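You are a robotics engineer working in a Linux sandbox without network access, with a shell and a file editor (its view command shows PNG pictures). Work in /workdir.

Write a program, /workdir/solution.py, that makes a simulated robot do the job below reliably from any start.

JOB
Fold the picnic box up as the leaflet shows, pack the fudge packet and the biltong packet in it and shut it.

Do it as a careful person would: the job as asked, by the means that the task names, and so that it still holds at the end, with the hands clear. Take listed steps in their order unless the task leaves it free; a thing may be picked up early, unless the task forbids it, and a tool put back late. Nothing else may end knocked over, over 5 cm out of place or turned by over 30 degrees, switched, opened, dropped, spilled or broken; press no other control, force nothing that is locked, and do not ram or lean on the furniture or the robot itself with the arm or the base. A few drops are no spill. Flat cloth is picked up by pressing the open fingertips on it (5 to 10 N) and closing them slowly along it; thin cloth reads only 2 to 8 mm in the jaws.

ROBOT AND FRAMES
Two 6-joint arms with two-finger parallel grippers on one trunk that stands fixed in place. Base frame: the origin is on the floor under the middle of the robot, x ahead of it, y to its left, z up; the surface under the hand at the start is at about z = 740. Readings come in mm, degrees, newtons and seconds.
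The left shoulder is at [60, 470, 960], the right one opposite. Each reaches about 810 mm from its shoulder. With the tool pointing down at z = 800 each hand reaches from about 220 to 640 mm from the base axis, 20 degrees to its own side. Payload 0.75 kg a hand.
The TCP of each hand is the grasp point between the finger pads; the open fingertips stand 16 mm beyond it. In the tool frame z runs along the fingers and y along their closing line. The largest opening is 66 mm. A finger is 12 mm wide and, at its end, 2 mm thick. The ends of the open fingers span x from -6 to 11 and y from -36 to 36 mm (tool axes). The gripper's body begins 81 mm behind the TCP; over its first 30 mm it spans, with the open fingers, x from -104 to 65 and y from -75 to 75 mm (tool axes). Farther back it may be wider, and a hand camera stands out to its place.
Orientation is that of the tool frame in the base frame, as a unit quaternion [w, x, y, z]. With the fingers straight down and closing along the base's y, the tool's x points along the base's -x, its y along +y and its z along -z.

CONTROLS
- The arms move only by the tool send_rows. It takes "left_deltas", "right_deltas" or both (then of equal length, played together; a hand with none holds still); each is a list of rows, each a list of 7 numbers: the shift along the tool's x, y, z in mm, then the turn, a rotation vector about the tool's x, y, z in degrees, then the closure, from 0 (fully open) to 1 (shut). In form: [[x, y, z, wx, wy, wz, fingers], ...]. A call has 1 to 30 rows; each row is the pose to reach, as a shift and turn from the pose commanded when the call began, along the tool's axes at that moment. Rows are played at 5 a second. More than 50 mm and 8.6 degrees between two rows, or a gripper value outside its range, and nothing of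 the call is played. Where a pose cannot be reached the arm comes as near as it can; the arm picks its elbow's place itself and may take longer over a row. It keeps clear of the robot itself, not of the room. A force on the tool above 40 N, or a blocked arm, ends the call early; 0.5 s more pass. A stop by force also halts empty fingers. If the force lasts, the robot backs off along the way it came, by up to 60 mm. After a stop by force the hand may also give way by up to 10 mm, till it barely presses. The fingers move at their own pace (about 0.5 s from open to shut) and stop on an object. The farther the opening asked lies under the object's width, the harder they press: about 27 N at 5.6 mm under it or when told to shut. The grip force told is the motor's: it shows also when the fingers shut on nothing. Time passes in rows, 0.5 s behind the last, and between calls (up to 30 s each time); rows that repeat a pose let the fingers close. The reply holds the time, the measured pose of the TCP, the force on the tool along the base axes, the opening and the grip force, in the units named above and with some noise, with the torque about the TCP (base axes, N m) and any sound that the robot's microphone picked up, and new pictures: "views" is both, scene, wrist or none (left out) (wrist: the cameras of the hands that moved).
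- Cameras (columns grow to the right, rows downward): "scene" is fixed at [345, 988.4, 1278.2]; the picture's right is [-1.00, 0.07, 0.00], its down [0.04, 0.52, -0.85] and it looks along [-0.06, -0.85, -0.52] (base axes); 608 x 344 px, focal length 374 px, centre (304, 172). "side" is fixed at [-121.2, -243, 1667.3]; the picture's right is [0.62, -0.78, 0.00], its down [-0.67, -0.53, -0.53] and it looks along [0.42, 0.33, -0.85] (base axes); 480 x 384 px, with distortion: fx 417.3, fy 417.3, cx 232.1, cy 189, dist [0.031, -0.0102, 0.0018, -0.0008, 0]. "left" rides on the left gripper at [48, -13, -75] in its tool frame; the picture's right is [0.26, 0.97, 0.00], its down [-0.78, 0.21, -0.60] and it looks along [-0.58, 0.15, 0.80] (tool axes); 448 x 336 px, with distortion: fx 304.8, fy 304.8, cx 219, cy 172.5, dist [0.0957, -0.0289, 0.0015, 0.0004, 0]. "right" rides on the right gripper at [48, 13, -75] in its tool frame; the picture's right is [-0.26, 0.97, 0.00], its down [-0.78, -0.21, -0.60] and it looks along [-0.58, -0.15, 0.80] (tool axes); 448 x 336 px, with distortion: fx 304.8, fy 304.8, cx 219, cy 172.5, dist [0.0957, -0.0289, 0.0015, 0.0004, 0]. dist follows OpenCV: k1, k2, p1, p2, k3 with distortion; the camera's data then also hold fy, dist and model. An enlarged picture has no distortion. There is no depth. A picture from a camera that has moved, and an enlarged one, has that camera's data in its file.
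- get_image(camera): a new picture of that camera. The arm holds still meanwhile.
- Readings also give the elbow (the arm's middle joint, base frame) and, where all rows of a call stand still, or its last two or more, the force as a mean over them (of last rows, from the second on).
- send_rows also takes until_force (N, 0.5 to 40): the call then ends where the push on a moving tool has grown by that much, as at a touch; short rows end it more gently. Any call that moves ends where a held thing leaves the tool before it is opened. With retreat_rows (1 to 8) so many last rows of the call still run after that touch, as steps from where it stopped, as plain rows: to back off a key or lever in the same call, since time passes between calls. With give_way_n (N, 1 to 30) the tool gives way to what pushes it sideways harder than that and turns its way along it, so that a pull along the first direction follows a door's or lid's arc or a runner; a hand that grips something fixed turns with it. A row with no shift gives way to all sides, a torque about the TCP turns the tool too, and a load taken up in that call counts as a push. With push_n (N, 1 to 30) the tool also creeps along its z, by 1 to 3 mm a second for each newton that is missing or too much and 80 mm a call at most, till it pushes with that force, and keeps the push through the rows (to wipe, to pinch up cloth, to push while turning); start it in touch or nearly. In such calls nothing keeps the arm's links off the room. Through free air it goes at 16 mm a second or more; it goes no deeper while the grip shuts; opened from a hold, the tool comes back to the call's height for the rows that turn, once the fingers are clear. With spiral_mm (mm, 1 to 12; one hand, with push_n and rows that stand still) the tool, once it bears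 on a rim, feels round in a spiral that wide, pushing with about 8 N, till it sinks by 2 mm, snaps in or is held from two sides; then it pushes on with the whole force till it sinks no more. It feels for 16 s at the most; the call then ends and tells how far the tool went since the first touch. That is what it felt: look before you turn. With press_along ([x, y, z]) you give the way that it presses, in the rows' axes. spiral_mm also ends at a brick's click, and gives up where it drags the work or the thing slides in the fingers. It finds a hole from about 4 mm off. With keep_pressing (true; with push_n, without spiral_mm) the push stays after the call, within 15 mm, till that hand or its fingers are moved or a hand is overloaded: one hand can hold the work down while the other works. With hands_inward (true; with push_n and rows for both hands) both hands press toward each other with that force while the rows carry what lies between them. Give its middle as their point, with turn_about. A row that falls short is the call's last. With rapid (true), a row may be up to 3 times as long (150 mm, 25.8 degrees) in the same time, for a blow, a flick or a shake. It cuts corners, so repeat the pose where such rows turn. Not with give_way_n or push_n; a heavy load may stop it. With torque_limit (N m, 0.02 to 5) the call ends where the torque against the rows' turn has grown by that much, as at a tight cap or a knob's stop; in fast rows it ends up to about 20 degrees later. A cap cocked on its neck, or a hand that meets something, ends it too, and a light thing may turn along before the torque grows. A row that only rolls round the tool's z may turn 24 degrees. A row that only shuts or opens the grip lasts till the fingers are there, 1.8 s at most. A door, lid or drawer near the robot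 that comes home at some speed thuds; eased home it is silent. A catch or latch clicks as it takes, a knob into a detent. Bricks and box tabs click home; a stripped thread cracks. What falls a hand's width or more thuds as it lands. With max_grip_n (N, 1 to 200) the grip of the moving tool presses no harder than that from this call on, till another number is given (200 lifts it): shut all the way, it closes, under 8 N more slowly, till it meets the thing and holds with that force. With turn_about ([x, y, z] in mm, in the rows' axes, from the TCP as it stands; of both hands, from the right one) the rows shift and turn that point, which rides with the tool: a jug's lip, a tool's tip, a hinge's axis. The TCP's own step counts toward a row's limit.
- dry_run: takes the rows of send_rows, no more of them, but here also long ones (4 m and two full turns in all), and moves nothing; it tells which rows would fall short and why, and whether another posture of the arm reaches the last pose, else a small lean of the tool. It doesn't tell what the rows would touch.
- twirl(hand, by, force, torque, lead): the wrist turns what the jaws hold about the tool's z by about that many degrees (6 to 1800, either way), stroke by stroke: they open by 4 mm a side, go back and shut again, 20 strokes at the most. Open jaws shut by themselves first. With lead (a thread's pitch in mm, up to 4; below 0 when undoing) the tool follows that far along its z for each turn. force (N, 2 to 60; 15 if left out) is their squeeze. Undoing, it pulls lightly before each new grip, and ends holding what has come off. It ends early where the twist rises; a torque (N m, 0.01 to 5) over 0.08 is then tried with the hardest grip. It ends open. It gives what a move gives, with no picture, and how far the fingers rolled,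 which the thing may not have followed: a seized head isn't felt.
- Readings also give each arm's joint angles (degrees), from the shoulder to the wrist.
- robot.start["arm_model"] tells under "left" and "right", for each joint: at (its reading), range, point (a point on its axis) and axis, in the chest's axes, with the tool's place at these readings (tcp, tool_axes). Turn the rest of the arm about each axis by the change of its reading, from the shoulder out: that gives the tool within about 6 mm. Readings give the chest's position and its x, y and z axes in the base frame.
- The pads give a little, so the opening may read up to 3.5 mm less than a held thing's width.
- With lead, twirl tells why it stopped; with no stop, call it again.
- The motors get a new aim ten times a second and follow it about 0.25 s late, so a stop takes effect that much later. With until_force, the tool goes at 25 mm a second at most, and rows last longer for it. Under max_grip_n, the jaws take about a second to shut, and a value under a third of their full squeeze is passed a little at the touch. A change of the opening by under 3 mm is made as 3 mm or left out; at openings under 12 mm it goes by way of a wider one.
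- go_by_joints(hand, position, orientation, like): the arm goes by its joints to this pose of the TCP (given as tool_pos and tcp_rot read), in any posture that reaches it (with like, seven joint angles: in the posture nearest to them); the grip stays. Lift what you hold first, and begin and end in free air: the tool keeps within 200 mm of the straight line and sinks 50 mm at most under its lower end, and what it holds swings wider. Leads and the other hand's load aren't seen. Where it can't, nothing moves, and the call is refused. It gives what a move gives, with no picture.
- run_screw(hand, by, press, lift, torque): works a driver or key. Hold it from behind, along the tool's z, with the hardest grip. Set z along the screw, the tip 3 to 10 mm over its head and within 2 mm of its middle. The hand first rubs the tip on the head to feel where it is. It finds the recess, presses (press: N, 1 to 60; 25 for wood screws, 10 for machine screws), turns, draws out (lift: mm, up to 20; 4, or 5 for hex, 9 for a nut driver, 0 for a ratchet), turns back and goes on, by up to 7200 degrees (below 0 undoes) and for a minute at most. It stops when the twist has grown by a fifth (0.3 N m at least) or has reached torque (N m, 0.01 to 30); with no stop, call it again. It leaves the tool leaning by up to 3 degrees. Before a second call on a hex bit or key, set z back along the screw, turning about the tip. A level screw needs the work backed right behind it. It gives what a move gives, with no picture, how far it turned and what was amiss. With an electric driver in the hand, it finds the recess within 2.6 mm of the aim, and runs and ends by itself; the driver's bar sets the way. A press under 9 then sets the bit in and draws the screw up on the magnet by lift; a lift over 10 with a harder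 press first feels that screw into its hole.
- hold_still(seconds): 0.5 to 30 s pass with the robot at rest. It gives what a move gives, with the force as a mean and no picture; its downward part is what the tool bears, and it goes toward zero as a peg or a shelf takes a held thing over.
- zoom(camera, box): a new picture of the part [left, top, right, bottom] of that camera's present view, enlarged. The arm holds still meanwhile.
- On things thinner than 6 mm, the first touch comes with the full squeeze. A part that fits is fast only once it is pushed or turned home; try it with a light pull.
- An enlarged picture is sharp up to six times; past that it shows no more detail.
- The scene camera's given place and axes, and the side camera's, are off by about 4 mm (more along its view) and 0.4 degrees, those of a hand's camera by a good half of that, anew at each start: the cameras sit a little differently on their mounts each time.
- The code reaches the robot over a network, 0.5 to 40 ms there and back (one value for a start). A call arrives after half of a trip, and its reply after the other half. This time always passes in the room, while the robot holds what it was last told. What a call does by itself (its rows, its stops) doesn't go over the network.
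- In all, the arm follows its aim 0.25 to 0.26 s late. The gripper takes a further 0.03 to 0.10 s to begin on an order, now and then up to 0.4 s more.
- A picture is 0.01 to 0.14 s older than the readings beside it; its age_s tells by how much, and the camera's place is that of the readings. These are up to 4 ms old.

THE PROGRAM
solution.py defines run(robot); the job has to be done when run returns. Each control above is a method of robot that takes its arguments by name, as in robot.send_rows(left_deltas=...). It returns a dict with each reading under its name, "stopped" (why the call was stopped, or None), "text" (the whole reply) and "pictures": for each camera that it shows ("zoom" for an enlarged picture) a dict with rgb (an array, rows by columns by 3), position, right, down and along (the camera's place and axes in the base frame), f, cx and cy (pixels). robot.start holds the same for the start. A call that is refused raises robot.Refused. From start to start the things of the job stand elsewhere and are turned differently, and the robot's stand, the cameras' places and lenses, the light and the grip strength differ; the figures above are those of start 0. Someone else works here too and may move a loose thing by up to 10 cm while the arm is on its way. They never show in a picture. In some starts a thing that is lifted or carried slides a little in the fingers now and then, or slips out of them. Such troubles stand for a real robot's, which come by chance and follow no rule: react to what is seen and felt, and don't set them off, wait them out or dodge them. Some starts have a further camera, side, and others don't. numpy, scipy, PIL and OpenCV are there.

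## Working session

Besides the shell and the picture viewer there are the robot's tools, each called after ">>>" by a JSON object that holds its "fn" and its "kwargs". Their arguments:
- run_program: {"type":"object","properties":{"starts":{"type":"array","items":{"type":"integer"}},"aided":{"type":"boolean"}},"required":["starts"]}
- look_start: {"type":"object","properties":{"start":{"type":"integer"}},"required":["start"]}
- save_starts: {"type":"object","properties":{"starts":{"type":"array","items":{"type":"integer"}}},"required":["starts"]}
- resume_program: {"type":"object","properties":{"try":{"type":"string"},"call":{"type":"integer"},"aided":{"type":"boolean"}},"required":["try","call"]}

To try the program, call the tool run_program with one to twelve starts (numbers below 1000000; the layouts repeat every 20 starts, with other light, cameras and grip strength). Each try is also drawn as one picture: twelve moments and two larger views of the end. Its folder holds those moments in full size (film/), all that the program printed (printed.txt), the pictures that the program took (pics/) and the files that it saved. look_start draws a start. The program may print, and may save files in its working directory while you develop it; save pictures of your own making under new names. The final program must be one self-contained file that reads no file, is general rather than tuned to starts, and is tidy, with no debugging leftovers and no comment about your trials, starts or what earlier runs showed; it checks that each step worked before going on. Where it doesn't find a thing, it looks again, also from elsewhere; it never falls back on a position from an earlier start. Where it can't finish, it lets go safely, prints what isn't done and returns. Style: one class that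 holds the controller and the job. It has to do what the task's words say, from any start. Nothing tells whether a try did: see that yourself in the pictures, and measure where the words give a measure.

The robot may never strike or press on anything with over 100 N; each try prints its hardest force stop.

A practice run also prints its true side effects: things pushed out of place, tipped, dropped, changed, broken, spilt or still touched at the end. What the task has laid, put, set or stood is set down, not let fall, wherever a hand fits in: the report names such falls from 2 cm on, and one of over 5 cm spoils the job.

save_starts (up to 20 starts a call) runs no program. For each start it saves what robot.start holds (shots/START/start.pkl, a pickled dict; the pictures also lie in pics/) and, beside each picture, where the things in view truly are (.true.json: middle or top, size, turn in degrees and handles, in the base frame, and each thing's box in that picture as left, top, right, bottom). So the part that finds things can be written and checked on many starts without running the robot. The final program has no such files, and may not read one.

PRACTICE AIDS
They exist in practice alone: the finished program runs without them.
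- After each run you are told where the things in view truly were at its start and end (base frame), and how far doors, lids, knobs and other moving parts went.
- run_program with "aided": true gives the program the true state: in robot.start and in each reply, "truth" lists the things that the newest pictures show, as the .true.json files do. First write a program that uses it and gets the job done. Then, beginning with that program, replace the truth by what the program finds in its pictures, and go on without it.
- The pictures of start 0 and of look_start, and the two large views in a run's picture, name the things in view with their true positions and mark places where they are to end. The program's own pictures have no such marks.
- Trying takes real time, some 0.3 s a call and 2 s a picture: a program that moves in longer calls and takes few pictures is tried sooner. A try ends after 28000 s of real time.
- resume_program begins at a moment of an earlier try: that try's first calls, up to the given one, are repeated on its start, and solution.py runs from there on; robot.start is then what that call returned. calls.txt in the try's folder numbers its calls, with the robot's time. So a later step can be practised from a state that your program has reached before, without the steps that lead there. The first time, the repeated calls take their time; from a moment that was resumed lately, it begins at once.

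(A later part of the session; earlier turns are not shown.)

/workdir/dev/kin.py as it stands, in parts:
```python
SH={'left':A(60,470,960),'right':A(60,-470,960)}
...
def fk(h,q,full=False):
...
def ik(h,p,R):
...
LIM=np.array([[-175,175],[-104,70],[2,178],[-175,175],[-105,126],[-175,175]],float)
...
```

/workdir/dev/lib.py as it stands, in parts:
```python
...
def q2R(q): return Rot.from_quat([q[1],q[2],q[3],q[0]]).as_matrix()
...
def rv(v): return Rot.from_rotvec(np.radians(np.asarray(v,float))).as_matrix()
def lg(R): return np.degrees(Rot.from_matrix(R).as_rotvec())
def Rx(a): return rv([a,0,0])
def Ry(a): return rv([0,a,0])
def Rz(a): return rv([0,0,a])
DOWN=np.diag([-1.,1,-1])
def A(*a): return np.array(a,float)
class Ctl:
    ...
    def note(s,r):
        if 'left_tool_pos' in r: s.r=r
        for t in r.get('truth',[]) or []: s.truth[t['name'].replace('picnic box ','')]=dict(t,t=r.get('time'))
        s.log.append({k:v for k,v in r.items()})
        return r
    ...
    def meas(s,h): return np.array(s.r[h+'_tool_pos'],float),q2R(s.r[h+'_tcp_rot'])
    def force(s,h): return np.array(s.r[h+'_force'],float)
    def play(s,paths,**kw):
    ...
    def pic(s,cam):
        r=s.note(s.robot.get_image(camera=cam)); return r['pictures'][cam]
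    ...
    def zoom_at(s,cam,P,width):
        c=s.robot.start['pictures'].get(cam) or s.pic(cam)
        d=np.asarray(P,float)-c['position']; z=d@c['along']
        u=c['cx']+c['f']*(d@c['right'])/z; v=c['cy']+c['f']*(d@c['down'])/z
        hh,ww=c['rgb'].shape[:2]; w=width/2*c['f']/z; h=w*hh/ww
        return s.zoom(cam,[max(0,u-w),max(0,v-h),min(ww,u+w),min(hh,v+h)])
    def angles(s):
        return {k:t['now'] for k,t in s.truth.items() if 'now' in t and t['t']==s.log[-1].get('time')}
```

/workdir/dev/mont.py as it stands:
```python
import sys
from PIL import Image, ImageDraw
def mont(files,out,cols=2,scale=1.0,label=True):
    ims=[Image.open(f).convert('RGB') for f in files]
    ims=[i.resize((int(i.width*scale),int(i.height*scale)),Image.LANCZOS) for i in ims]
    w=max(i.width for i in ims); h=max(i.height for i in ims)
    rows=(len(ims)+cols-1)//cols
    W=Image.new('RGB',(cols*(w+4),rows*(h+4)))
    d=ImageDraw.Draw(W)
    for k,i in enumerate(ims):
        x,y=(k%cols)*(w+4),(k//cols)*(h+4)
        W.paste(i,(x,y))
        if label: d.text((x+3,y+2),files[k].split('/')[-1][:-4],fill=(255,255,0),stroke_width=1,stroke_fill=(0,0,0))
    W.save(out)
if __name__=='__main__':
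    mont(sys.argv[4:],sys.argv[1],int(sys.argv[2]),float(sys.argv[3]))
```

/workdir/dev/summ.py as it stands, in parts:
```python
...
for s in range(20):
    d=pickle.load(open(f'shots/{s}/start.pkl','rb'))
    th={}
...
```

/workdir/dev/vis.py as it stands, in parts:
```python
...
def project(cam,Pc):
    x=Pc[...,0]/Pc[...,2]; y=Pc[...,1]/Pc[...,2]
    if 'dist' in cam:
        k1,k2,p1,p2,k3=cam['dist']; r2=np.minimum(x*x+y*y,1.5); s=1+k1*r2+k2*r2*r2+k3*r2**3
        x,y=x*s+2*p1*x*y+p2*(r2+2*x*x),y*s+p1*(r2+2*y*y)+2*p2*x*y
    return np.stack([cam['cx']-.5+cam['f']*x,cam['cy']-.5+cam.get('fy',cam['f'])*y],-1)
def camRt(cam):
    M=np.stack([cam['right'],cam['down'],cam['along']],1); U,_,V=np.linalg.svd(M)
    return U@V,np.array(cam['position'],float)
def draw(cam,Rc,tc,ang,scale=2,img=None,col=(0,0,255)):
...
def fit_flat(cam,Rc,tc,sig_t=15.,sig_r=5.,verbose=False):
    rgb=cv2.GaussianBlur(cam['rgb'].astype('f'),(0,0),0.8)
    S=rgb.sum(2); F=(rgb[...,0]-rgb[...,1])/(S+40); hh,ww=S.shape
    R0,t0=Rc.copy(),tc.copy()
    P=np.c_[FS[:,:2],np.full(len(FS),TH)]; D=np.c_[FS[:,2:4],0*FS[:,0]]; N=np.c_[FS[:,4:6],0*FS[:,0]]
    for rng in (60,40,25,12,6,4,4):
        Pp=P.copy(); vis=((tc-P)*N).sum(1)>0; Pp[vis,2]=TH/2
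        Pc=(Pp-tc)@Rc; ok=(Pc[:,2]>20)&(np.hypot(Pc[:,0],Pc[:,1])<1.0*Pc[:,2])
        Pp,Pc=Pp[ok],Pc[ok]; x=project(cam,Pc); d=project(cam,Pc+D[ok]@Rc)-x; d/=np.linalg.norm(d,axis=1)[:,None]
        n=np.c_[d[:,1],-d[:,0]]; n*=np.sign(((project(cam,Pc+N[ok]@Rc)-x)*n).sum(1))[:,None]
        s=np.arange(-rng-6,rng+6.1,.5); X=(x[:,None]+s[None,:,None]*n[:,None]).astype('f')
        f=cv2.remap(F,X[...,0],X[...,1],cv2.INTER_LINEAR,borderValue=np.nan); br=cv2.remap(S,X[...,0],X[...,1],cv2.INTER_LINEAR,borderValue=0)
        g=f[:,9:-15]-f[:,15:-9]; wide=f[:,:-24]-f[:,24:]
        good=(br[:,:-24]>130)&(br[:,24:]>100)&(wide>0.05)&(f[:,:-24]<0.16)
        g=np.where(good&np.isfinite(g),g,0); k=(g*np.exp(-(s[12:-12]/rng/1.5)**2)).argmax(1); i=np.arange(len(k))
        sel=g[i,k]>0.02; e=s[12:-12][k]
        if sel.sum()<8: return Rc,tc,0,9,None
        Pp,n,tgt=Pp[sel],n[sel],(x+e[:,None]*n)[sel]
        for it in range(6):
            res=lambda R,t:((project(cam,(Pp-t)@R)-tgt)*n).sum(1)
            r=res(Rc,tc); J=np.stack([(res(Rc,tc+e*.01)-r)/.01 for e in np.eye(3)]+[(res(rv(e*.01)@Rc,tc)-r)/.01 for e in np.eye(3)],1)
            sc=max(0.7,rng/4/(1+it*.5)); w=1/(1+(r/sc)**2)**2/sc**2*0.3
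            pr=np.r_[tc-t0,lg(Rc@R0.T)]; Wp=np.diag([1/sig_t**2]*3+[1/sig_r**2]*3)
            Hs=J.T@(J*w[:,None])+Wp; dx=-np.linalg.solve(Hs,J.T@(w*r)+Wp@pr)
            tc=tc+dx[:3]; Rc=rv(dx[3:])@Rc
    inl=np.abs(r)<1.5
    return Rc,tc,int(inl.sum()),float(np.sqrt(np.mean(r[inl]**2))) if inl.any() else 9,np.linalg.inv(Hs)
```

```bash
cd /workdir; sed -i 's/return Rc,tc,int(inl.sum()),float(np.sqrt(np.mean(r\[inl\]\*\*2))) if inl.any() else 9,np.linalg.inv(Hs)/return Rc,tc,int(inl.sum()),float(np.sqrt(np.mean(r[inl]**2))) if inl.any() else 9,(Pp[inl],n[inl],tgt[inl])/' dev/vis.py
cat > dev/ba.py <<'E'
for f in ('lib','kin','vis'): exec(open(f'dev/{f}.py').read())
from scipy.optimize import least_squares
np.set_printoptions(precision=2)
import sys
def grav(h,q):
    p,R,J,e,w=fk(h,q,True)
    pts=[(0.8,(SH[h]+e)/2,2),(0.9,(e+w)/2+(w-e)*.1,4),(0.9,w+R@A(-8,0,85),6)]
    o=[SH[h],SH[h],e,w,w,w]; tau=np.zeros(6)
    for m,c,n in pts:
        for j in range(n): tau[j]+=J[3:,j]@np.cross((c-o[j])/1000,A(0,0,-9.81*m))
    return tau
for run in sys.argv[1:]:
    L=pickle.load(open(f'runs/{run}/log.pkl','rb'))
    tr={t['name']:t for t in L[0]['truth']}; B=A(*tr['picnic box']['centre']); B[2]=740
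    d=A(*tr['picnic box lid']['centre'])-A(*tr['picnic box wall top']['centre']); Q=Rz(np.degrees(np.arctan2(-d[0],d[1])))
    for h in H:
        obs=[]
        for r in L[1:]:
            if h not in r.get('pictures',{}): continue
            cam=r['pictures'][h]
            Rw,tw=camRt(cam); R0,t0=Q.T@Rw,Q.T@(tw-B)
            R,t,n,rms,M=fit_flat(cam,R0,t0)
            if n<25: continue
            p,Rt=A(*r[h+'_tool_pos']),q2R(r[h+'_tcp_rot']); q=ik(h,p,Rt)
            obs.append((cam,q,Rt.T@Rw,Rt.T@(tw-p),M,grav(h,q),ik(h,*r['cmd'][h])-q))
        def res(x,mask,prior=True,sel=None):
            z=np.zeros(40); z[mask]=x; out=[]
            for cam,q,Rm,tm,(P,n,tgt),tau,err in (obs if sel is None else sel):
                p,R=fk(h,q+z[:6]+z[12:18]*tau+z[18:24]*np.tanh(tau/0.05)+z[24:30]*err)
                R=R@rv(z[33:36]); p=p+z[30:33]+R@z[36:39]
                Rc=Q.T@R@Rm@rv(z[9:12]); tc=Q.T@(p+R@(tm+z[6:9])-B)
                out.append(((project(cam,(P-tc)@Rc)-tgt)*n).sum(1))
            return np.concatenate(out+([x*.3] if prior else []))
        print(run,h,len(obs),sum(len(o[4][0]) for o in obs))
        for name,mask in (('off',np.r_[0:6]),('off+cam',np.r_[0:12]),('+sag',np.r_[0:12,13:18]),('+sag+back',np.r_[0:12,13:18,19:24]),('+sag+err',np.r_[0:12,13:18,24:30]),('+sag+base',np.r_[0:12,13:18,30:33]),('all',np.r_[0:12,13:18,19:33])):
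            s=least_squares(res,np.zeros(len(mask)),args=(mask,),loss='soft_l1')
            r=res(s.x,mask,False)
            print('  ',name,'rms',round(np.sqrt(np.mean(r**2)),2),'med',round(np.median(np.abs(r)),2),s.x if name in('off+cam','+sag','all') else '')
E
python3 dev/ba.py 007_start18 007_start12
```

```text
007_start18 left 21 1488
   off rms 1.16 med 0.59 
   off+cam rms 0.94 med 0.44 [-0.47  0.51 -0.41  3.15  1.07 -4.86 -0.32  4.6  -1.7   0.16 -4.35  6.21]
   +sag rms 0.79 med 0.29 [-0.51  1.94 -1.16  3.4   1.06 -0.7   0.35  1.63 -5.5   0.08 -1.96  2.83 -0.09  0.08 -1.77 -0.41 -2.3 ]
   +sag+back rms 0.79 med 0.3 
   +sag+err rms 0.68 med 0.29 
   +sag+base rms 0.51 med 0.24 
   all rms 0.5 med 0.23 [-1.15 -0.13  0.32  3.01  0.32  1.11 -1.2   0.19  4.14  0.14 -0.74  1.02  0.01  0.16  0.9   1.07  0.91 -0.13  0.32 -0.14 -0.03 -0.08  0.04  0.    0.01 -0.11  0.02 -0.06 10.85 -0.87  9.  ]
007_start18 right 21 2194
   off rms 1.16 med 0.57 
   off+cam rms 0.61 med 0.32 [ 0.19  0.51 -0.88 -1.42  1.42  0.04 -3.01 -0.07  1.69  0.07  0.5  -0.66]
   +sag rms 0.55 med 0.26 [ 0.27  1.44 -1.38 -1.58  1.43  0.   -2.32 -0.22 -0.25  0.01  0.52 -0.59 -0.07  0.06 -0.52 -0.23  1.36]
   +sag+back rms 0.55 med 0.24 
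   +sag+err rms 0.52 med 0.24 
   +sag+base rms 0.35 med 0.13 
   all rms 0.34 med 0.14 [ 0.39 -0.16  0.01 -1.32  1.36 -0.2  -1.85  0.14 -0.09 -0.11  0.37 -0.35  0.02  0.04  0.05  0.12  0.48 -0.16  0.01  0.01 -0.02 -0.12 -0.03 -0.   -0.02 -0.06 -0.08 -0.05  5.13  4.13 -1.6 ]
007_start12 left 21 1472
   off rms 1.32 med 0.73 
   off+cam rms 0.88 med 0.45 [ -0.79  -0.22   0.23   2.89   0.22  77.01 -51.68 -38.37  -2.19   0.1   47.79 -64.23]
   +sag rms 0.9 med 0.39 [-0.7   0.61  0.36  3.04  0.29  2.28  1.17 -4.59 -3.95  0.02  3.15 -4.09 -0.03 -0.17 -1.48  0.13 -0.98]
   +sag+back rms 0.89 med 0.38 
   +sag+err rms 0.68 med 0.32 
   +sag+base rms 0.52 med 0.26 
   all rms 0.5 med 0.23 [-1.17 -0.27  0.48  2.78 -0.19 -0.65  1.49 -2.14  0.71  0.06  1.54 -2.07  0.02  0.02  0.51  0.58 -0.29 -0.27  0.48  0.04  0.05 -0.02  0.02  0.07  0.09 -0.22  0.06 -0.    6.96 -1.53  5.88]
007_start12 right 21 1695
   off rms 1.66 med 0.9 
   off+cam rms 0.67 med 0.36 [-1.06  0.8  -1.32  0.8   3.17  0.64 -3.28 -7.63  3.34  0.19  3.92 -5.07]
   +sag rms 0.57 med 0.28 [-0.97  1.64 -2.14  0.59  2.98  0.83 -2.73 -7.89  0.07  0.19  4.1  -5.34 -0.05  0.17 -1.03 -0.5   2.15]
   +sag+back rms 0.57 med 0.27 
   +sag+err rms 0.55 med 0.28 
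   +sag+base rms 0.43 med 0.23 
   all rms 0.41 med 0.23 [-0.51  0.19 -0.11  0.75  2.73 -2.08 -2.41 -4.65  3.1   0.02  2.1  -2.71  0.03 -0.05  0.06 -0.43  0.4   0.19 -0.11 -0.3   0.06 -0.15  0.01 -0.02 -0.05 -0.01  0.01 -0.02  7.94 -0.15  3.13]
```

```bash
cd /workdir; cat > dev/t.py <<'E'
for f in ('lib','kin','vis'): exec(open(f'dev/{f}.py').read())
# back-project hand pictures onto each finger's inner plane, averaged over the starts
S=8; xs=np.arange(-40,40,1/S); zs=np.arange(-65,25,1/S); X,Z=np.meshgrid(xs,zs)
outs=[]
for h,y in (('left',33),('right',-33)):
    acc=0
    for s in range(20):
        r=pickle.load(open(f'shots/{s}/start.pkl','rb')); cam=r['pictures'][h]
        Rw,tw=camRt(cam); p,R=A(*r[h+'_tool_pos']),q2R(r[h+'_tcp_rot'])
        P=np.stack([X,0*X+y,Z],-1)@R.T+p
        x=project(cam,(P-tw)@Rw).astype('f')
        im=cv2.remap(cam['rgb'],x[...,0],x[...,1],cv2.INTER_LINEAR).astype('f')
        acc=acc+np.minimum(im,90)/90*255/20
        if s<3: print(h,R.T@(tw-p),cam['f'],cam['cx'],cam['cy'],cam['dist'].tolist(),cam['rgb'].shape)
    im=acc.astype(np.uint8)
    for x in range(-40,40,10):
        cv2.putText(im,str(x),((x+40)*S-8,12),0,.4,(255,0,0))
        for z in range(-60,25,5): cv2.circle(im,((x+40)*S,(z+65)*S),1,(255,0,0),-1)
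    for z in range(-60,25,10): cv2.putText(im,str(z),(0,(z+65)*S),0,.4,(255,0,0))
    outs.append(im)
cv2.imwrite('dev/m.png',np.hstack(outs)[...,::-1])
E
python3 dev/t.py
```

```text
left [ 47.6 -11.7 -74.3] 304.8 219.0 172.5 [0.0957, -0.0289, 0.0015, 0.0004, 0.0] (336, 448, 3)
left [ 48.9 -11.7 -74.1] 304.8 219.0 172.5 [0.0957, -0.0289, 0.0015, 0.0004, 0.0] (336, 448, 3)
left [ 49.2 -12.3 -74.3] 304.8 219.0 172.5 [0.0957, -0.0289, 0.0015, 0.0004, 0.0] (336, 448, 3)
right [ 48.1  12.7 -74.8] 304.8 219.0 172.5 [0.0957, -0.0289, 0.0015, 0.0004, 0.0] (336, 448, 3)
right [ 48.5  11.8 -74.5] 304.8 219.0 172.5 [0.0957, -0.0289, 0.0015, 0.0004, 0.0] (336, 448, 3)
right [ 48.5  11.7 -74.5] 304.8 219.0 172.5 [0.0957, -0.0289, 0.0015, 0.0004, 0.0] (336, 448, 3)
```

View /workdir/dev/m.png

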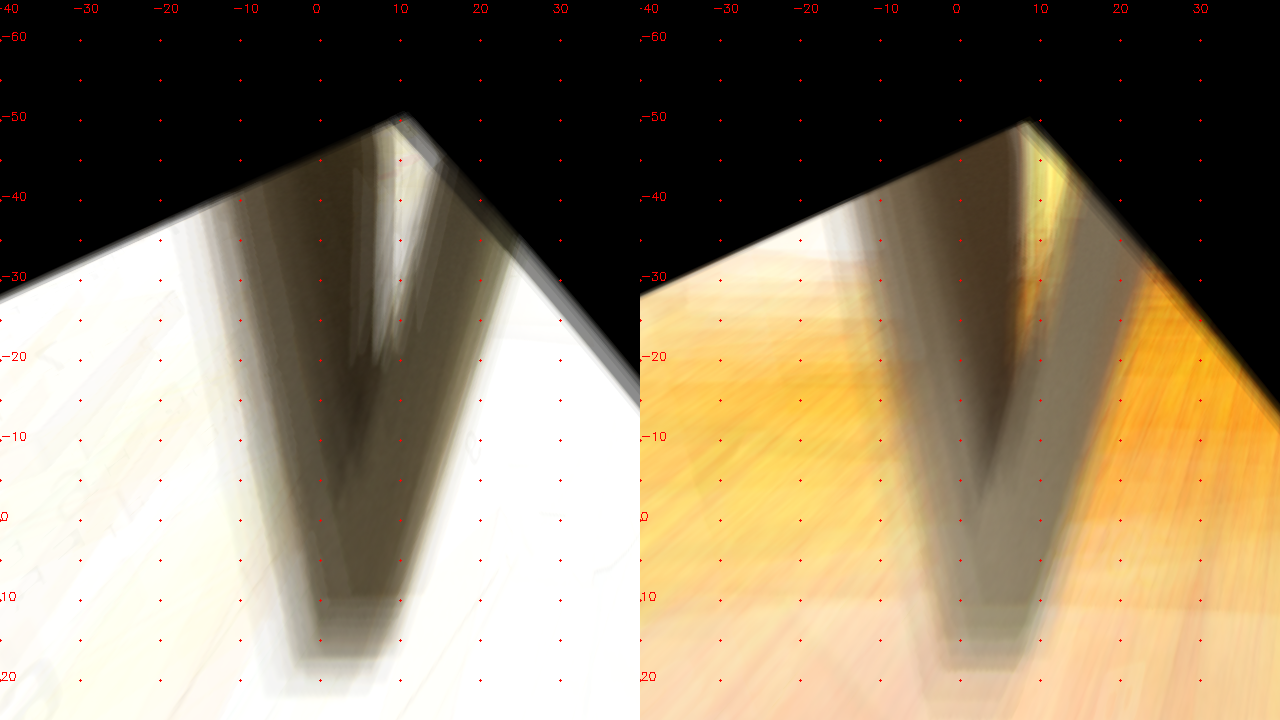

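```bash
cd /workdir; cat > dev/cal.py <<'E'
for f in ('lib','kin','vis'): exec(open(f'dev/{f}.py').read())
from scipy.optimize import least_squares
import sys
np.set_printoptions(precision=2)
SIG=np.r_[1,1,1,3,3,3, 10,10,10, 2.5,2.5,2.5, .25,.25,.25]
for run in sys.argv[1:]:
    L=pickle.load(open(f'runs/{run}/log.pkl','rb'))
    tr={t['name']:t for t in L[0]['truth']}; B=A(*tr['picnic box']['centre']); B[2]=740
    d=A(*tr['picnic box lid']['centre'])-A(*tr['picnic box wall top']['centre']); Q=Rz(np.degrees(np.arctan2(-d[0],d[1])))
    for h in H:
        obs=[]
        for r in L[1:]:
            if h not in r.get('pictures',{}): continue
            cam=r['pictures'][h]
            Rw,tw=camRt(cam); R0,t0=Q.T@Rw,Q.T@(tw-B)
            R,t,n,rms,M=fit_flat(cam,R0,t0)
            if n<25: continue
            p,Rt=A(*r[h+'_tool_pos']),q2R(r[h+'_tcp_rot']); q=ik(h,p,Rt)
            obs.append((cam,q,Rt.T@Rw,Rt.T@(tw-p),M))
        def res(z,sel):
            out=[]
            for cam,q,Rm,tm,(P,n,tgt) in sel:
                p,R=fk(h,q+z[:6]); p=p+z[6:9]
                Rc=Q.T@R@Rm@rv(z[12:15]); tc=Q.T@(p+R@(tm+z[9:12])-B)
                out.append(((project(cam,(P-tc)@Rc)-tgt)*n).sum(1)*.4)
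            return np.concatenate(out+[z/SIG])
        z=least_squares(res,np.zeros(15),args=(obs,),loss='soft_l1').x
        print(run,h,z.round(2).tolist(),np.sqrt(np.mean(res(z,obs)[:-15]**2))/.4, 'mount sd',np.std([o[3] for o in obs],0))
        p0=A(*L[0][h+'_tool_pos']); q=ik(h,p0,q2R(L[0][h+'_tcp_rot'])); print('   err at start pose',fk(h,q+z[:6])[0]+z[6:9]-p0)
        for k in range(3):
            z2=least_squares(res,np.zeros(15),args=(obs[k::3],),loss='soft_l1').x
            print('   subset',[ (fk(h,q+z2[:6])[0]+z2[6:9]-fk(h,q+z[:6])[0]-z[6:9]) for q in (ik(h,A(340,50,760),Rx(-30 if h=='left' else 30)@Rz(a)@DOWN) for a in (0,90))])
E
python3 dev/cal.py 007_start18 007_start12
```

```text
007_start18 left [-0.92, 0.3, 0.54, 2.97, 0.72, 2.5, 7.82, -1.54, 3.34, -0.59, -1.07, -1.25, 0.06, 0.01, 0.04] 0.5815423998926513 mount sd [0.49 0.85 0.18]
   err at start pose [ 7.91  3.63 -1.45]
   subset [array([-0.3 , -1.28,  0.15]), array([-0.3 , -1.28,  0.15])]
   subset [array([0.1 , 0.36, 0.43]), array([0.1 , 0.36, 0.43])]
   subset [array([-0.71, -0.36, -0.92]), array([-0.71, -0.36, -0.92])]
007_start18 right [0.32, 0.16, -0.12, -1.4, 1.39, -0.76, 3.86, 3.73, -0.08, -2.06, 0.48, 0.21, -0.11, 0.08, 0.04] 0.3597166556105769 mount sd [0.67 0.45 0.26]
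   err at start pose [ 2.45 -1.02 -0.38]
   subset [array([ 0.48, -0.38,  0.52]), array([ 0.48, -0.38,  0.52])]
   subset [array([ 0.04,  0.51, -0.43]), array([ 0.04,  0.51, -0.43])]
   subset [array([ 0.03, -0.52,  0.49]), array([ 0.03, -0.52,  0.49])]
007_start12 left [-0.97, -0.09, 0.81, 2.76, -0.12, -2.97, 5.78, -2.93, 2.96, 2.69, 0.25, -3.18, 0.01, 0.02, -0.02] 0.5987720839136343 mount sd [1.21 0.68 0.31]
   err at start pose [ 5.32  0.23 -0.19]
   subset [array([0.54, 1.51, 2.06]), array([0.54, 1.51, 2.06])]
   subset [array([0.52, 0.88, 1.31]), array([0.52, 0.88, 1.31])]
   subset [array([-0.41, -2.07, -1.8 ]), array([-0.41, -2.07, -1.8 ])]
007_start12 right [-0.55, 0.59, -0.46, 0.96, 2.76, -5.55, 7.22, 0.15, 3.06, -3.22, -2.23, 3.24, 0.06, 0.1, 0.04] 0.43548325972855156 mount sd [0.36 0.55 0.2 ]
   err at start pose [ 1.33 -4.04  1.58]
   subset [array([-0.47,  1.24, -0.31]), array([-0.47,  1.24, -0.31])]
   subset [array([-0.01,  0.18, -0.35]), array([-0.01,  0.18, -0.35])]
   subset [array([ 0.35, -1.27,  0.39]), array([ 0.35, -1.27,  0.39])]
```

```bash
cd /workdir; cat > dev/arm.py <<'E'
FRIC=A(.33,.6,.38,.3,.2,.3)
CALS={18:{'left':[-0.92,0.3,0.54,2.97,0.72,2.5,7.82,-1.54,3.34],'right':[0.32,0.16,-0.12,-1.4,1.39,-0.76,3.86,3.73,-0.08]},
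      12:{'left':[-0.97,-0.09,0.81,2.76,-0.12,-2.97,5.78,-2.93,2.96],'right':[-0.55,0.59,-0.46,0.96,2.76,-5.55,7.22,0.15,3.06]}}
def TIP(y=0): return A(2.5,y,16)
class Hand:
    def __init__(s,c,h,cal):
        s.c,s.h=c,h; s.dq,s.sh=A(*cal[:6]),A(*cal[6:9]); s.dir=np.zeros(6); s.trim=np.zeros(6)
        s.q=s.qm(); s.g=c.g[h]
    def qm(s): return ik(s.h,*s.c.meas(s.h))
    def fk(s,q): p,R=fk(s.h,q+s.dq); return p+s.sh,R
    def ik(s,p,R):
        q=ik(s.h,p-s.sh,R)
        if q is None: raise ValueError(f'{s.h} unreachable {p}')
        q=q-s.dq
        if (q<LIM[:,0]+1).any() or (q>LIM[:,1]-1).any(): raise ValueError(f'{s.h} joint limit {q} at {p}')
        return q
    def pose(s): return s.fk(s.qm())
    def goal(s): return s.fk(s.q)
    def at(s,pt): p,R=s.pose(); return p+R@pt
    def line(s,wps,pt=np.zeros(3),mm=25,deg=6):
        p0,R0=s.goal(); p0=p0+R0@pt; g=s.g; out=[]
        for w in wps:
            p,R,g1=(list(w)+[None,None])[:3]
            p=p0 if p is None else p; R=R0 if R is None else R; g=g if g1 is None else g1
            d=lg(R0.T@R); n=max(1,math.ceil(np.linalg.norm(p-p0)/mm),math.ceil(np.linalg.norm(d)/deg))
            for i in range(1,n+1):
                Ri=R0@rv(d*i/n); out.append((s.ik(p0+(p-p0)*i/n-Ri@pt,Ri),g))
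            p0,R0=p,R
        return out
    def joint(s,p,R,g=None,pt=np.zeros(3)):
        q0,q1=s.q,s.ik(p-R@pt,R); n=1; g=s.g if g is None else g
        while True:
            P=[fk(s.h,q0+(q1-q0)*i/n) for i in range(n+1)]
            if all(np.linalg.norm(a[0]-b[0])<=33 and np.linalg.norm(lg(a[1].T@b[1]))<=6.5 for a,b in zip(P,P[1:])): break
            n+=1
        return [(q0+(q1-q0)*i/n,g) for i in range(1,n+1)]
    def rows(s,path):
        out=[]
        for q,g in path:
            s.dir=np.clip(s.dir+(q-s.q)/0.12,-1,1); s.q,s.g=q,g
            out.append((*fk(s.h,q+s.dir*FRIC+s.trim),g))
        return out
class Two:
    def __init__(s,c,cal):
        s.c=c; s.L=Hand(c,'left',cal['left']); s.R=Hand(c,'right',cal['right'])
    def run(s,L=None,R=None,hold=0,**kw):
        r=s.c.play({a.h:a.rows(p+[p[-1]]*hold) for a,p in ((s.L,L),(s.R,R)) if p},**kw)
        for k in r:
            if 'reach' in k or 'short' in k or 'clear' in k: print('!!',k,r[k])
        return r
    def settle(s,*hands,n=3,tol=1.2):
        for k in range(n):
            paths={}
            for a in hands:
                e=a.q-a.qm(); d=a.goal()[0]-a.pose()[0]
                if np.linalg.norm(d)>tol:
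                    nd=np.where(np.abs(e)>0.1,np.sign(e),a.dir)
                    a.trim+=np.where(np.abs(e)>0.1,np.where(nd*a.dir>0,e*.9,e*.5),0); a.dir=nd
                    a.trim=np.clip(a.trim,-1.5,1.5)
                    paths[a.h[0].upper()]=[(a.q,a.g)]
            if not paths: break
            s.run(**paths)
    def state(s): return {a.h:(a.q.tolist(),a.g,a.dir.tolist(),a.trim.tolist(),[x.tolist() for x in s.c.cmd[a.h]]) for a in (s.L,s.R)}
class Scene:
    def __init__(s,c,T):
        s.c,s.T=c,T; s.upd()
    def upd(s):
        t=s.c.truth; s.B=A(*t['picnic box']['centre']); s.B[2]=740; yaw=t['picnic box']['yaw']
        ps=[(A(*t[n]['pivot']),v) for n,v in (('front wall',-91.5),('back wall',91.7)) if n in t and t[n]['t']==t['picnic box']['t']]
        if len(ps)==2:
            d=ps[1][0]-ps[0][0]; yaw=(yaw+np.degrees(np.arctan2(-d[0],d[1])))/2
        s.Q=Rz(yaw)
    def W(s,u,v,z): return s.B+s.Q@A(u,v,z)
    def inv(s,p): return s.Q.T@(p-s.B)
    def look(s,tag,cam='scene',at=(0,0,50),w=450):
        c=s.c; c.zoom_at(cam,s.W(*at),w); b=c.truth['picnic box']
        print(f"[{len(c.log)-1}] {tag} t={c.r['time']}",{k:v for k,v in c.angles().items() if abs(v)>0.5},b['centre'],b['yaw'],b['tilt'])
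    def tip(s,a,pt,tag=''):
        p,R=a.goal(); print(f"   {tag} {a.h} tip {s.inv(a.at(pt))} goal {s.inv(p+R@pt)} F {s.c.force(a.h)} gap {s.c.r[a.h+'_finger_gap']}")
E
cat > dev/e5.py <<'E'
def main(c,robot):
    T=Two(c,CALS[18]); L,R=T.L,T.R; S=Scene(c,T); W=S.W; Q=S.Q
    RR=Q@Rx(35)@DOWN
    RL=Q@Ry(10)@Rz(90)@DOWN
    tl=TIP(33*np.sign((RL@A(0,1,0))[0])); tr=TIP()
    T.run(L.joint(W(150,50,40),RL,0,tl),R.joint(W(-10,-50,40),RR,1,tr))
    T.run(L.line([(W(148,50,10),)],tl,8),R.line([(W(-10,-50,10),)],tr,8))
    S.tip(L,tl); S.tip(R,tr); T.settle(L,R); S.tip(L,tl); S.tip(R,tr)
    T.run(L.line([(W(148,50,-1),)],tl,3),R.line([(W(-10,-50,-8),)],tr,3)); S.tip(L,tl); S.tip(R,tr)
    S.look('down')
    T.run(L.line([(W(134,50,-1),)],tl,2)); S.tip(L,tl); c.pic('left'); S.look('in')
    def arc(a0,a1,rr):
        return [(W(86.5+rr*np.cos(np.radians(a)),50,rr*np.sin(np.radians(a))),) for a in np.linspace(a0,a1,int(abs(a1-a0)/3)+1)[1:]]
    for a0,a1 in ((0,12),(12,30),(30,60),(60,90)):
        T.run(L.line(arc(a0,a1,46),tl)); S.tip(L,tl,a1); S.look(a1)
    for u in (86,70,55,40):
        T.run(L.line([(W(u,50,35),)],tl,5)); S.tip(L,tl); S.look(f'push {u}')
        T.run(L.line([(W(140,50,35),)],tl,8)); S.look('released')
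    c.note(robot.hold_still(seconds=20)); S.look('20 s later')
    c.pic('left')
E
dev/mk dev/arm.py dev/e5.py
```

```text
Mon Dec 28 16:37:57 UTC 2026
```

>>> {"fn": "run_program", "kwargs": {"starts": [18], "aided": true}}

```text
start 18: the program ran to its end; ended at 64 s after 37 calls; force stops 0; side effects: picnic is still touched; picture: runs/008_start18/film.png
truly, at the start (base frame, mm): picnic box middle [363.0, 75.0, 741.0], turned 3.0 degrees; fudge packet middle [327.0, -161.0, 751.0], turned 175.0 degrees; picnic box inside top [363.0, 77.0, 743.0], turned 3.0 degrees; biltong packet middle [460.0, -203.0, 751.0], turned 93.0 degrees; picnic box inner wall middle [373.0, -102.0, 741.0], turned to -0.0 degrees (shut 90.0, open 0.0); picnic box back wall middle [356.0, 193.0, 741.0], turned to -0.0 degrees (shut 90.0, open 0.0); picnic box left side middle [250.0, 68.0, 741.0], turned to 0.0 degrees (shut 90.0, open 0.0); picnic box wall top middle [372.0, -73.0, 741.0], turned to -0.0 degrees (shut 90.0, open 0.0); picnic box left back ear middle [243.0, 186.0, 741.0], turned to 0.0 degrees (shut 90.0, open 0.0); picnic box right side middle [476.0, 82.0, 741.0], turned to 0.0 degrees (shut 90.0, open 0.0); picnic box front wall middle [370.0, -43.0, 741.0], turned to -0.0 degrees (shut 90.0, open 0.0); picnic box right back ear middle [469.0, 199.0, 741.0], turned to 0.0 degrees (shut 90.0, open 0.0); picnic box left front ear middle [257.0, -49.0, 741.0], turned to -0.0 degrees (shut 90.0, open 0.0); soap mould leaflet middle [626.0, -126.0, 873.0], turned 90.0 degrees; picnic box right front ear middle [483.0, -36.0, 741.0], turned to -0.0 degrees (shut 90.0, open 0.0); picnic box lid middle [349.0, 306.0, 741.0], turned to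 0.0 degrees (shut 90.0, open 0.0)
truly, at the end (base frame, mm): picnic box middle [362.0, 80.0, 741.0], turned 5.0 degrees; fudge packet middle [327.0, -161.0, 751.0], turned 175.0 degrees; picnic box inside top [362.0, 82.0, 743.0], turned 5.0 degrees; biltong packet middle [460.0, -203.0, 751.0], turned 93.0 degrees; picnic box front wall middle [373.0, -37.0, 742.0], turned to 0.0 degrees (shut 90.0, open 0.0); picnic box right side middle [475.0, 90.0, 742.0], turned to 1.2 degrees (shut 90.0, open 0.0); picnic box wall top middle [375.0, -67.0, 742.0], turned to -0.0 degrees (shut 90.0, open 0.0); picnic box right back ear middle [465.0, 207.0, 742.0], turned to 0.0 degrees (shut 90.0, open 0.0); picnic box inner wall middle [378.0, -97.0, 742.0], turned to -0.0 degrees (shut 90.0, open 0.0); picnic box left front ear middle [260.0, -47.0, 742.0], turned to 0.0 degrees (shut 90.0, open 0.0); picnic box left side middle [250.0, 71.0, 742.0], turned to 0.0 degrees (shut 90.0, open 0.0); picnic box right front ear middle [485.0, -27.0, 742.0], turned to 0.0 degrees (shut 90.0, open 0.0); picnic box back wall middle [352.0, 198.0, 741.0], turned to 0.0 degrees (shut 90.0, open 0.0); picnic box right lid wing middle [444.0, 323.0, 742.0], turned to 0.0 degrees (shut 90.0, open 0.0); picnic box left back ear middle [239.0, 188.0, 742.0], turned to 0.0 degrees (shut 90.0, open 0.0); picnic box lid middle [342.0, 311.0, 741.0], turned to -0.0 degrees (shut 90.0, open 0.0)
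truly, parts that move: picnic box inner wall turns from 90 (shut) to 0 (open) degrees: -0 at the start, -0 to -0 on the way, -0 at the end; picnic box back wall turns from 90 (shut) to 0 (open) degrees: -0 at the start, -0 to -0 on the way, 0 at the end; picnic box left side turns from 90 (shut) to 0 (open) degrees: 0 at the start, 0 to 0 on the way, 0 at the end; picnic box wall top turns from 90 (shut) to 0 (open) degrees: -0 at the start, -0 to -0 on the way, -0 at the end; picnic box left back ear turns from 90 (shut) to 0 (open) degrees: 0 at the start, 0 to 0 on the way, 0 at the end; picnic box right side turns from 90 (shut) to 0 (open) degrees: 0 at the start, 0 to 1.2 on the way, 1.2 at the end; picnic box front wall turns from 90 (shut) to 0 (open) degrees: -0 at the start, -0 to -0 on the way, 0 at the end; picnic box right back ear turns from 90 (shut) to 0 (open) degrees: 0 at the start, 0 to 0 on the way, 0 at the end
```

```bash
cd /workdir; D=$(ls -d runs/* | tail -1); cat $D/out.txt; python3 dev/mont.py dev/m.png 4 0.7 $(ls $D/pics/*.png | tail -n +5)
```

```text
    left tip [147.2  49.6   7. ] goal [148.  50.  10.] F [ 0.  -0.1  2.3] gap 66.0
    right tip [ -9.5 -50.2   8. ] goal [-10. -50.  10.] F [-2.8 -3.7  2.3] gap 0.0
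    left tip [148.2  48.4  10.5] goal [148.  50.  10.] F [ 6.1 -4.8 -1.4] gap 66.0
    right tip [-10.  -50.5  10.2] goal [-10. -50.  10.] F [-0.1  0.  -2.8] gap 0.0
    left tip [149.1  47.8   3.8] goal [148.  50.  -1.] F [ 0.5 -0.5  1.2] gap 66.0
    right tip [ -6.9 -45.5   3. ] goal [-10. -50.  -8.] F [-4.4 -5.1  7.6] gap 0.0
[7] down t=9.2 {} [364.0, 77.0, 741.0] 3.0 0
    left tip [139.8  50.9   0.6] goal [134.  50.  -1.] F [ 7.6 -2.8 -2.4] gap 66.0
[10] in t=11.2 {'right side': 0.7} [362.0, 79.0, 741.0] 4.0 0
   12 left tip [130.4  46.8  10.7] goal [131.5  50.    9.6] F [ 5.  -3.9 -1.8] gap 66.0
[12] 12 t=12.6 {'right side': 1.2} [361.0, 79.0, 741.0] 5.0 0
   30 left tip [125.7  46.9  23.9] goal [126.3  50.   23. ] F [ 5.3 -4.6 -1.9] gap 66.0
[14] 30 t=14.4 {'right side': 1.2} [361.0, 79.0, 741.0] 5.0 0
   60 left tip [110.4  48.1  40.6] goal [109.5  50.   39.8] F [ 5.4 -4.4 -2.6] gap 66.0
[16] 60 t=17.0 {'right side': 1.2} [362.0, 79.0, 741.0] 5.0 0
   90 left tip [88.1 47.2 47.4] goal [86.5 50.  46. ] F [ 4.  -4.3 -1.8] gap 66.0
[18] 90 t=19.6 {'right side': 1.2} [362.0, 80.0, 741.0] 5.0 0
    left tip [87.  47.2 40.1] goal [86. 50. 35.] F [ 1.  -0.7  0.5] gap 66.0
[20] push 86 t=20.7 {'right side': 1.2} [362.0, 80.0, 741.0] 5.0 0
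[22] released t=22.7 {'right side': 1.2} [362.0, 80.0, 741.0] 5.0 0
    left tip [71.6 47.4 38.3] goal [70. 50. 35.] F [ 4.9 -3.8 -1.7] gap 66.0
[24] push 70 t=26.3 {'right side': 1.2} [362.0, 80.0, 741.0] 5.0 0
[26] released t=28.7 {'right side': 1.2} [362.0, 80.0, 741.0] 5.0 0
    left tip [57.  46.6 38.8] goal [55. 50. 35.] F [ 4.1 -3.4 -2.8] gap 66.0
[28] push 55 t=32.9 {'right side': 1.2} [362.0, 80.0, 741.0] 5.0 0
[30] released t=35.8 {'right side': 1.2} [362.0, 80.0, 741.0] 5.0 0
    left tip [41.1 47.9 37.3] goal [40. 50. 35.] F [ 3.5 -3.  -1.6] gap 66.0
[32] push 40 t=40.6 {'right side': 1.2} [362.0, 80.0, 741.0] 5.0 0
[34] released t=43.8 {'right side': 1.2} [362.0, 80.0, 741.0] 5.0 0
[36] 20 s later t=64.3 {'right side': 1.2} [362.0, 80.0, 741.0] 5.0 0
```

View /workdir/dev/m.png

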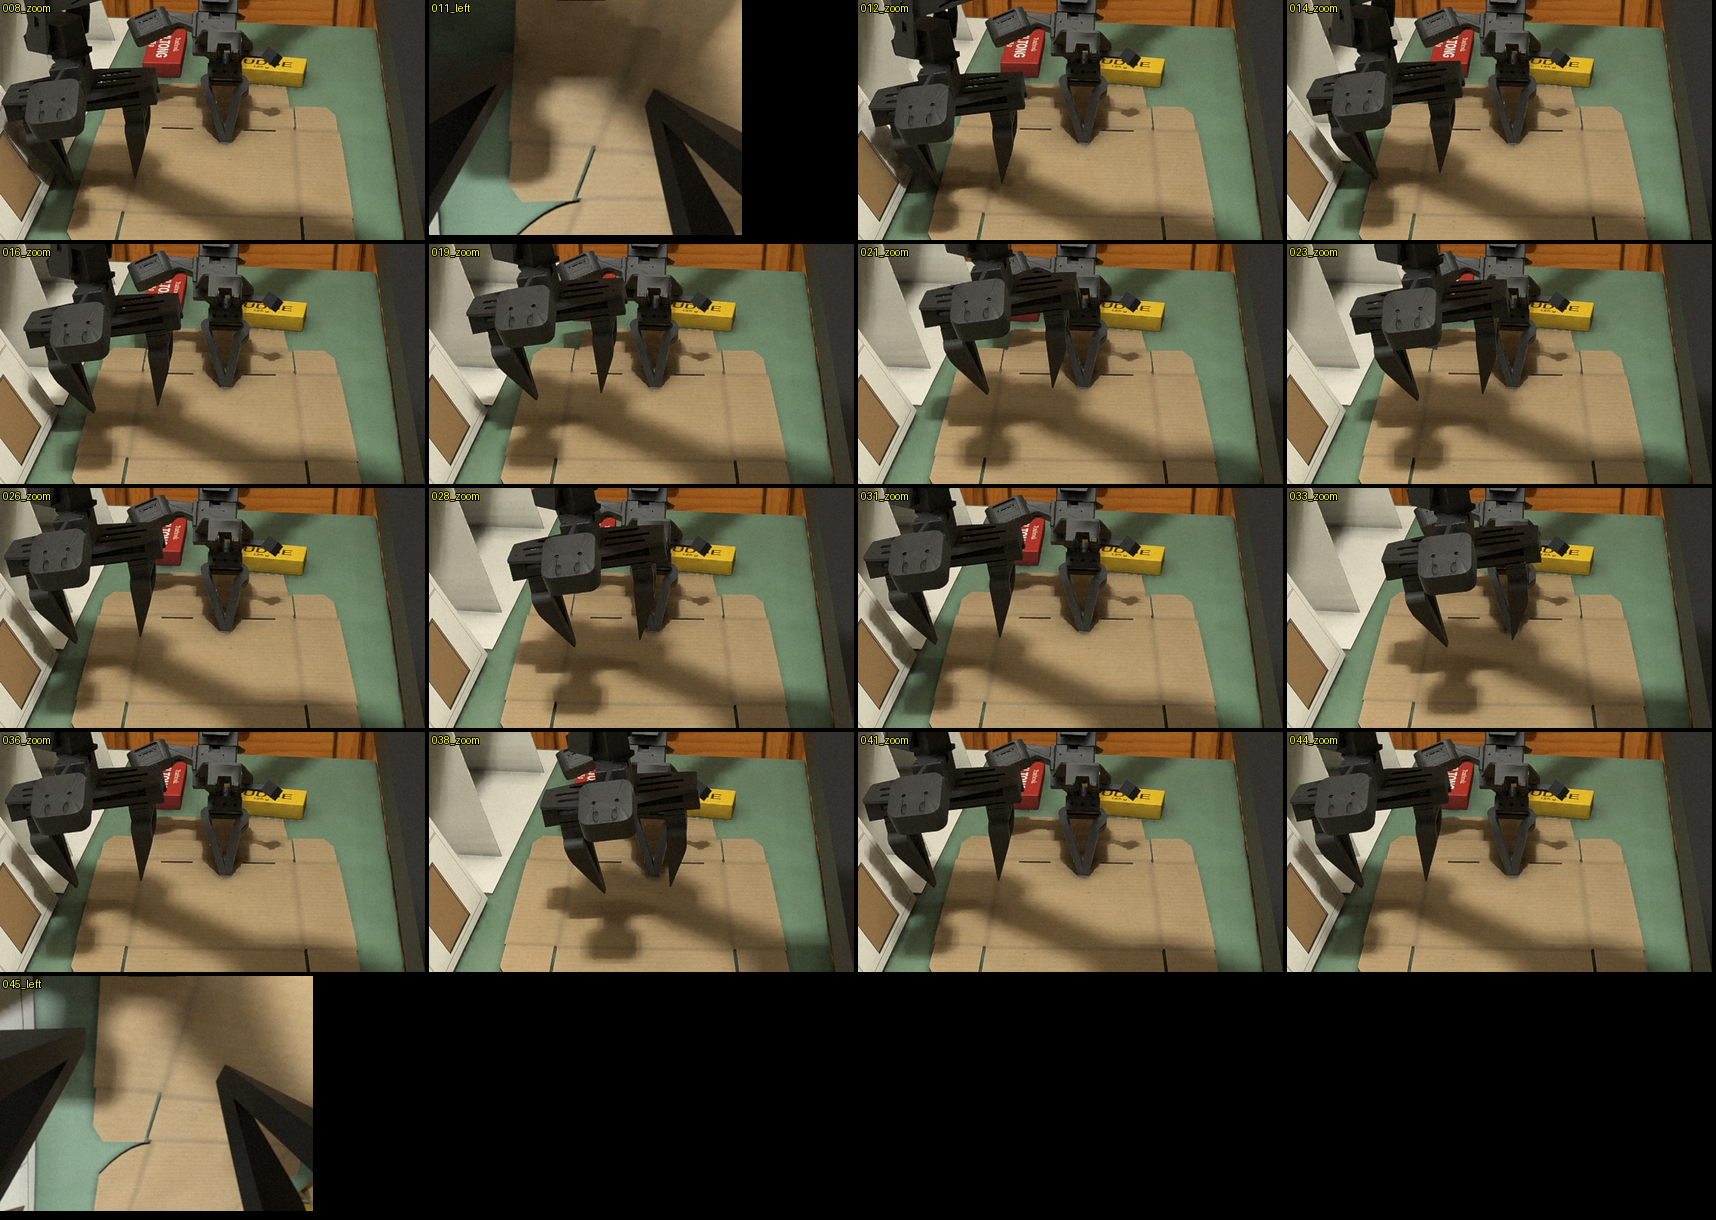

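```bash
cd /workdir; cat > dev/t.py <<'E'
for f in ('lib','kin','vis'): exec(open(f'dev/{f}.py').read())
L=pickle.load(open('runs/008_start18/log.pkl','rb'))
r=[r for r in L if 'left' in r.get('pictures',{})][1]; cam=r['pictures']['left']
B=A(362,79,740); Q=Rz(4.4)
Rw,tw=camRt(cam); R,t,n,rms,M=fit_flat(cam,Q.T@Rw,Q.T@(tw-B))
p,Rt=A(*r['left_tool_pos']),q2R(r['left_tcp_rot']); Rm=Rt.T@Rw; tm=Rt.T@(tw-p)+A(-.59,-1.07,-1.25)
Rtool=R@Rm.T; pt=t-Rtool@tm
print(n,rms,[pt+Rtool@A(x,y,16) for x in (-2.5,7.5) for y in (-33,33)])
im=(255*(cam['rgb']/255.)**.6).astype(np.uint8); cam=dict(cam,rgb=im)
im=draw(cam,R,t,{},3)
for x in (-2.5,7.5):
    for y in (-33,33): cv2.circle(im,tuple(((project(cam,(A(x,y,16)-tm)@Rm)+.5)*3).astype(int)),3,(255,0,0),-1)
cv2.imwrite('dev/m.png',im[100:800,:,::-1])
E
python3 dev/t.py; sed -i 's/s.log.append({k:v for k,v in r.items()})/s.log.append(dict(r,wall=__import__("time").time()))/' dev/lib.py; ls -l --time-style=full-iso runs/008_start18/pics/*.png | awk '{print $7,$9}' | tail -18 | cut -c1-8,38-
```

```text
00:00:00ics/000_side.png
00:00:00ics/008_zoom.png
00:00:00ics/011_left.png
00:00:00ics/012_zoom.png
00:00:00ics/014_zoom.png
00:00:00ics/016_zoom.png
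00:00:00ics/019_zoom.png
00:00:00ics/021_zoom.png
00:00:00ics/023_zoom.png
00:00:00ics/026_zoom.png
00:00:00ics/028_zoom.png
00:00:00ics/031_zoom.png
00:00:00ics/033_zoom.png
00:00:00ics/036_zoom.png
00:00:00ics/038_zoom.png
00:00:00ics/041_zoom.png
00:00:00ics/044_zoom.png
00:00:00ics/045_left.pngTraceback (most recent call last):
  File "/workdir/dev/t.py", line 6, in <module>
    p,Rt=A(*r['left_tool_pos']),q2R(r['left_tcp_rot']); Rm=Rt.T@Rw; tm=Rt.T@(tw-p)+A(-.59,-1.07,-1.25)
            ~^^^^^^^^^^^^^^^^^
KeyError: 'left_tool_pos'
```

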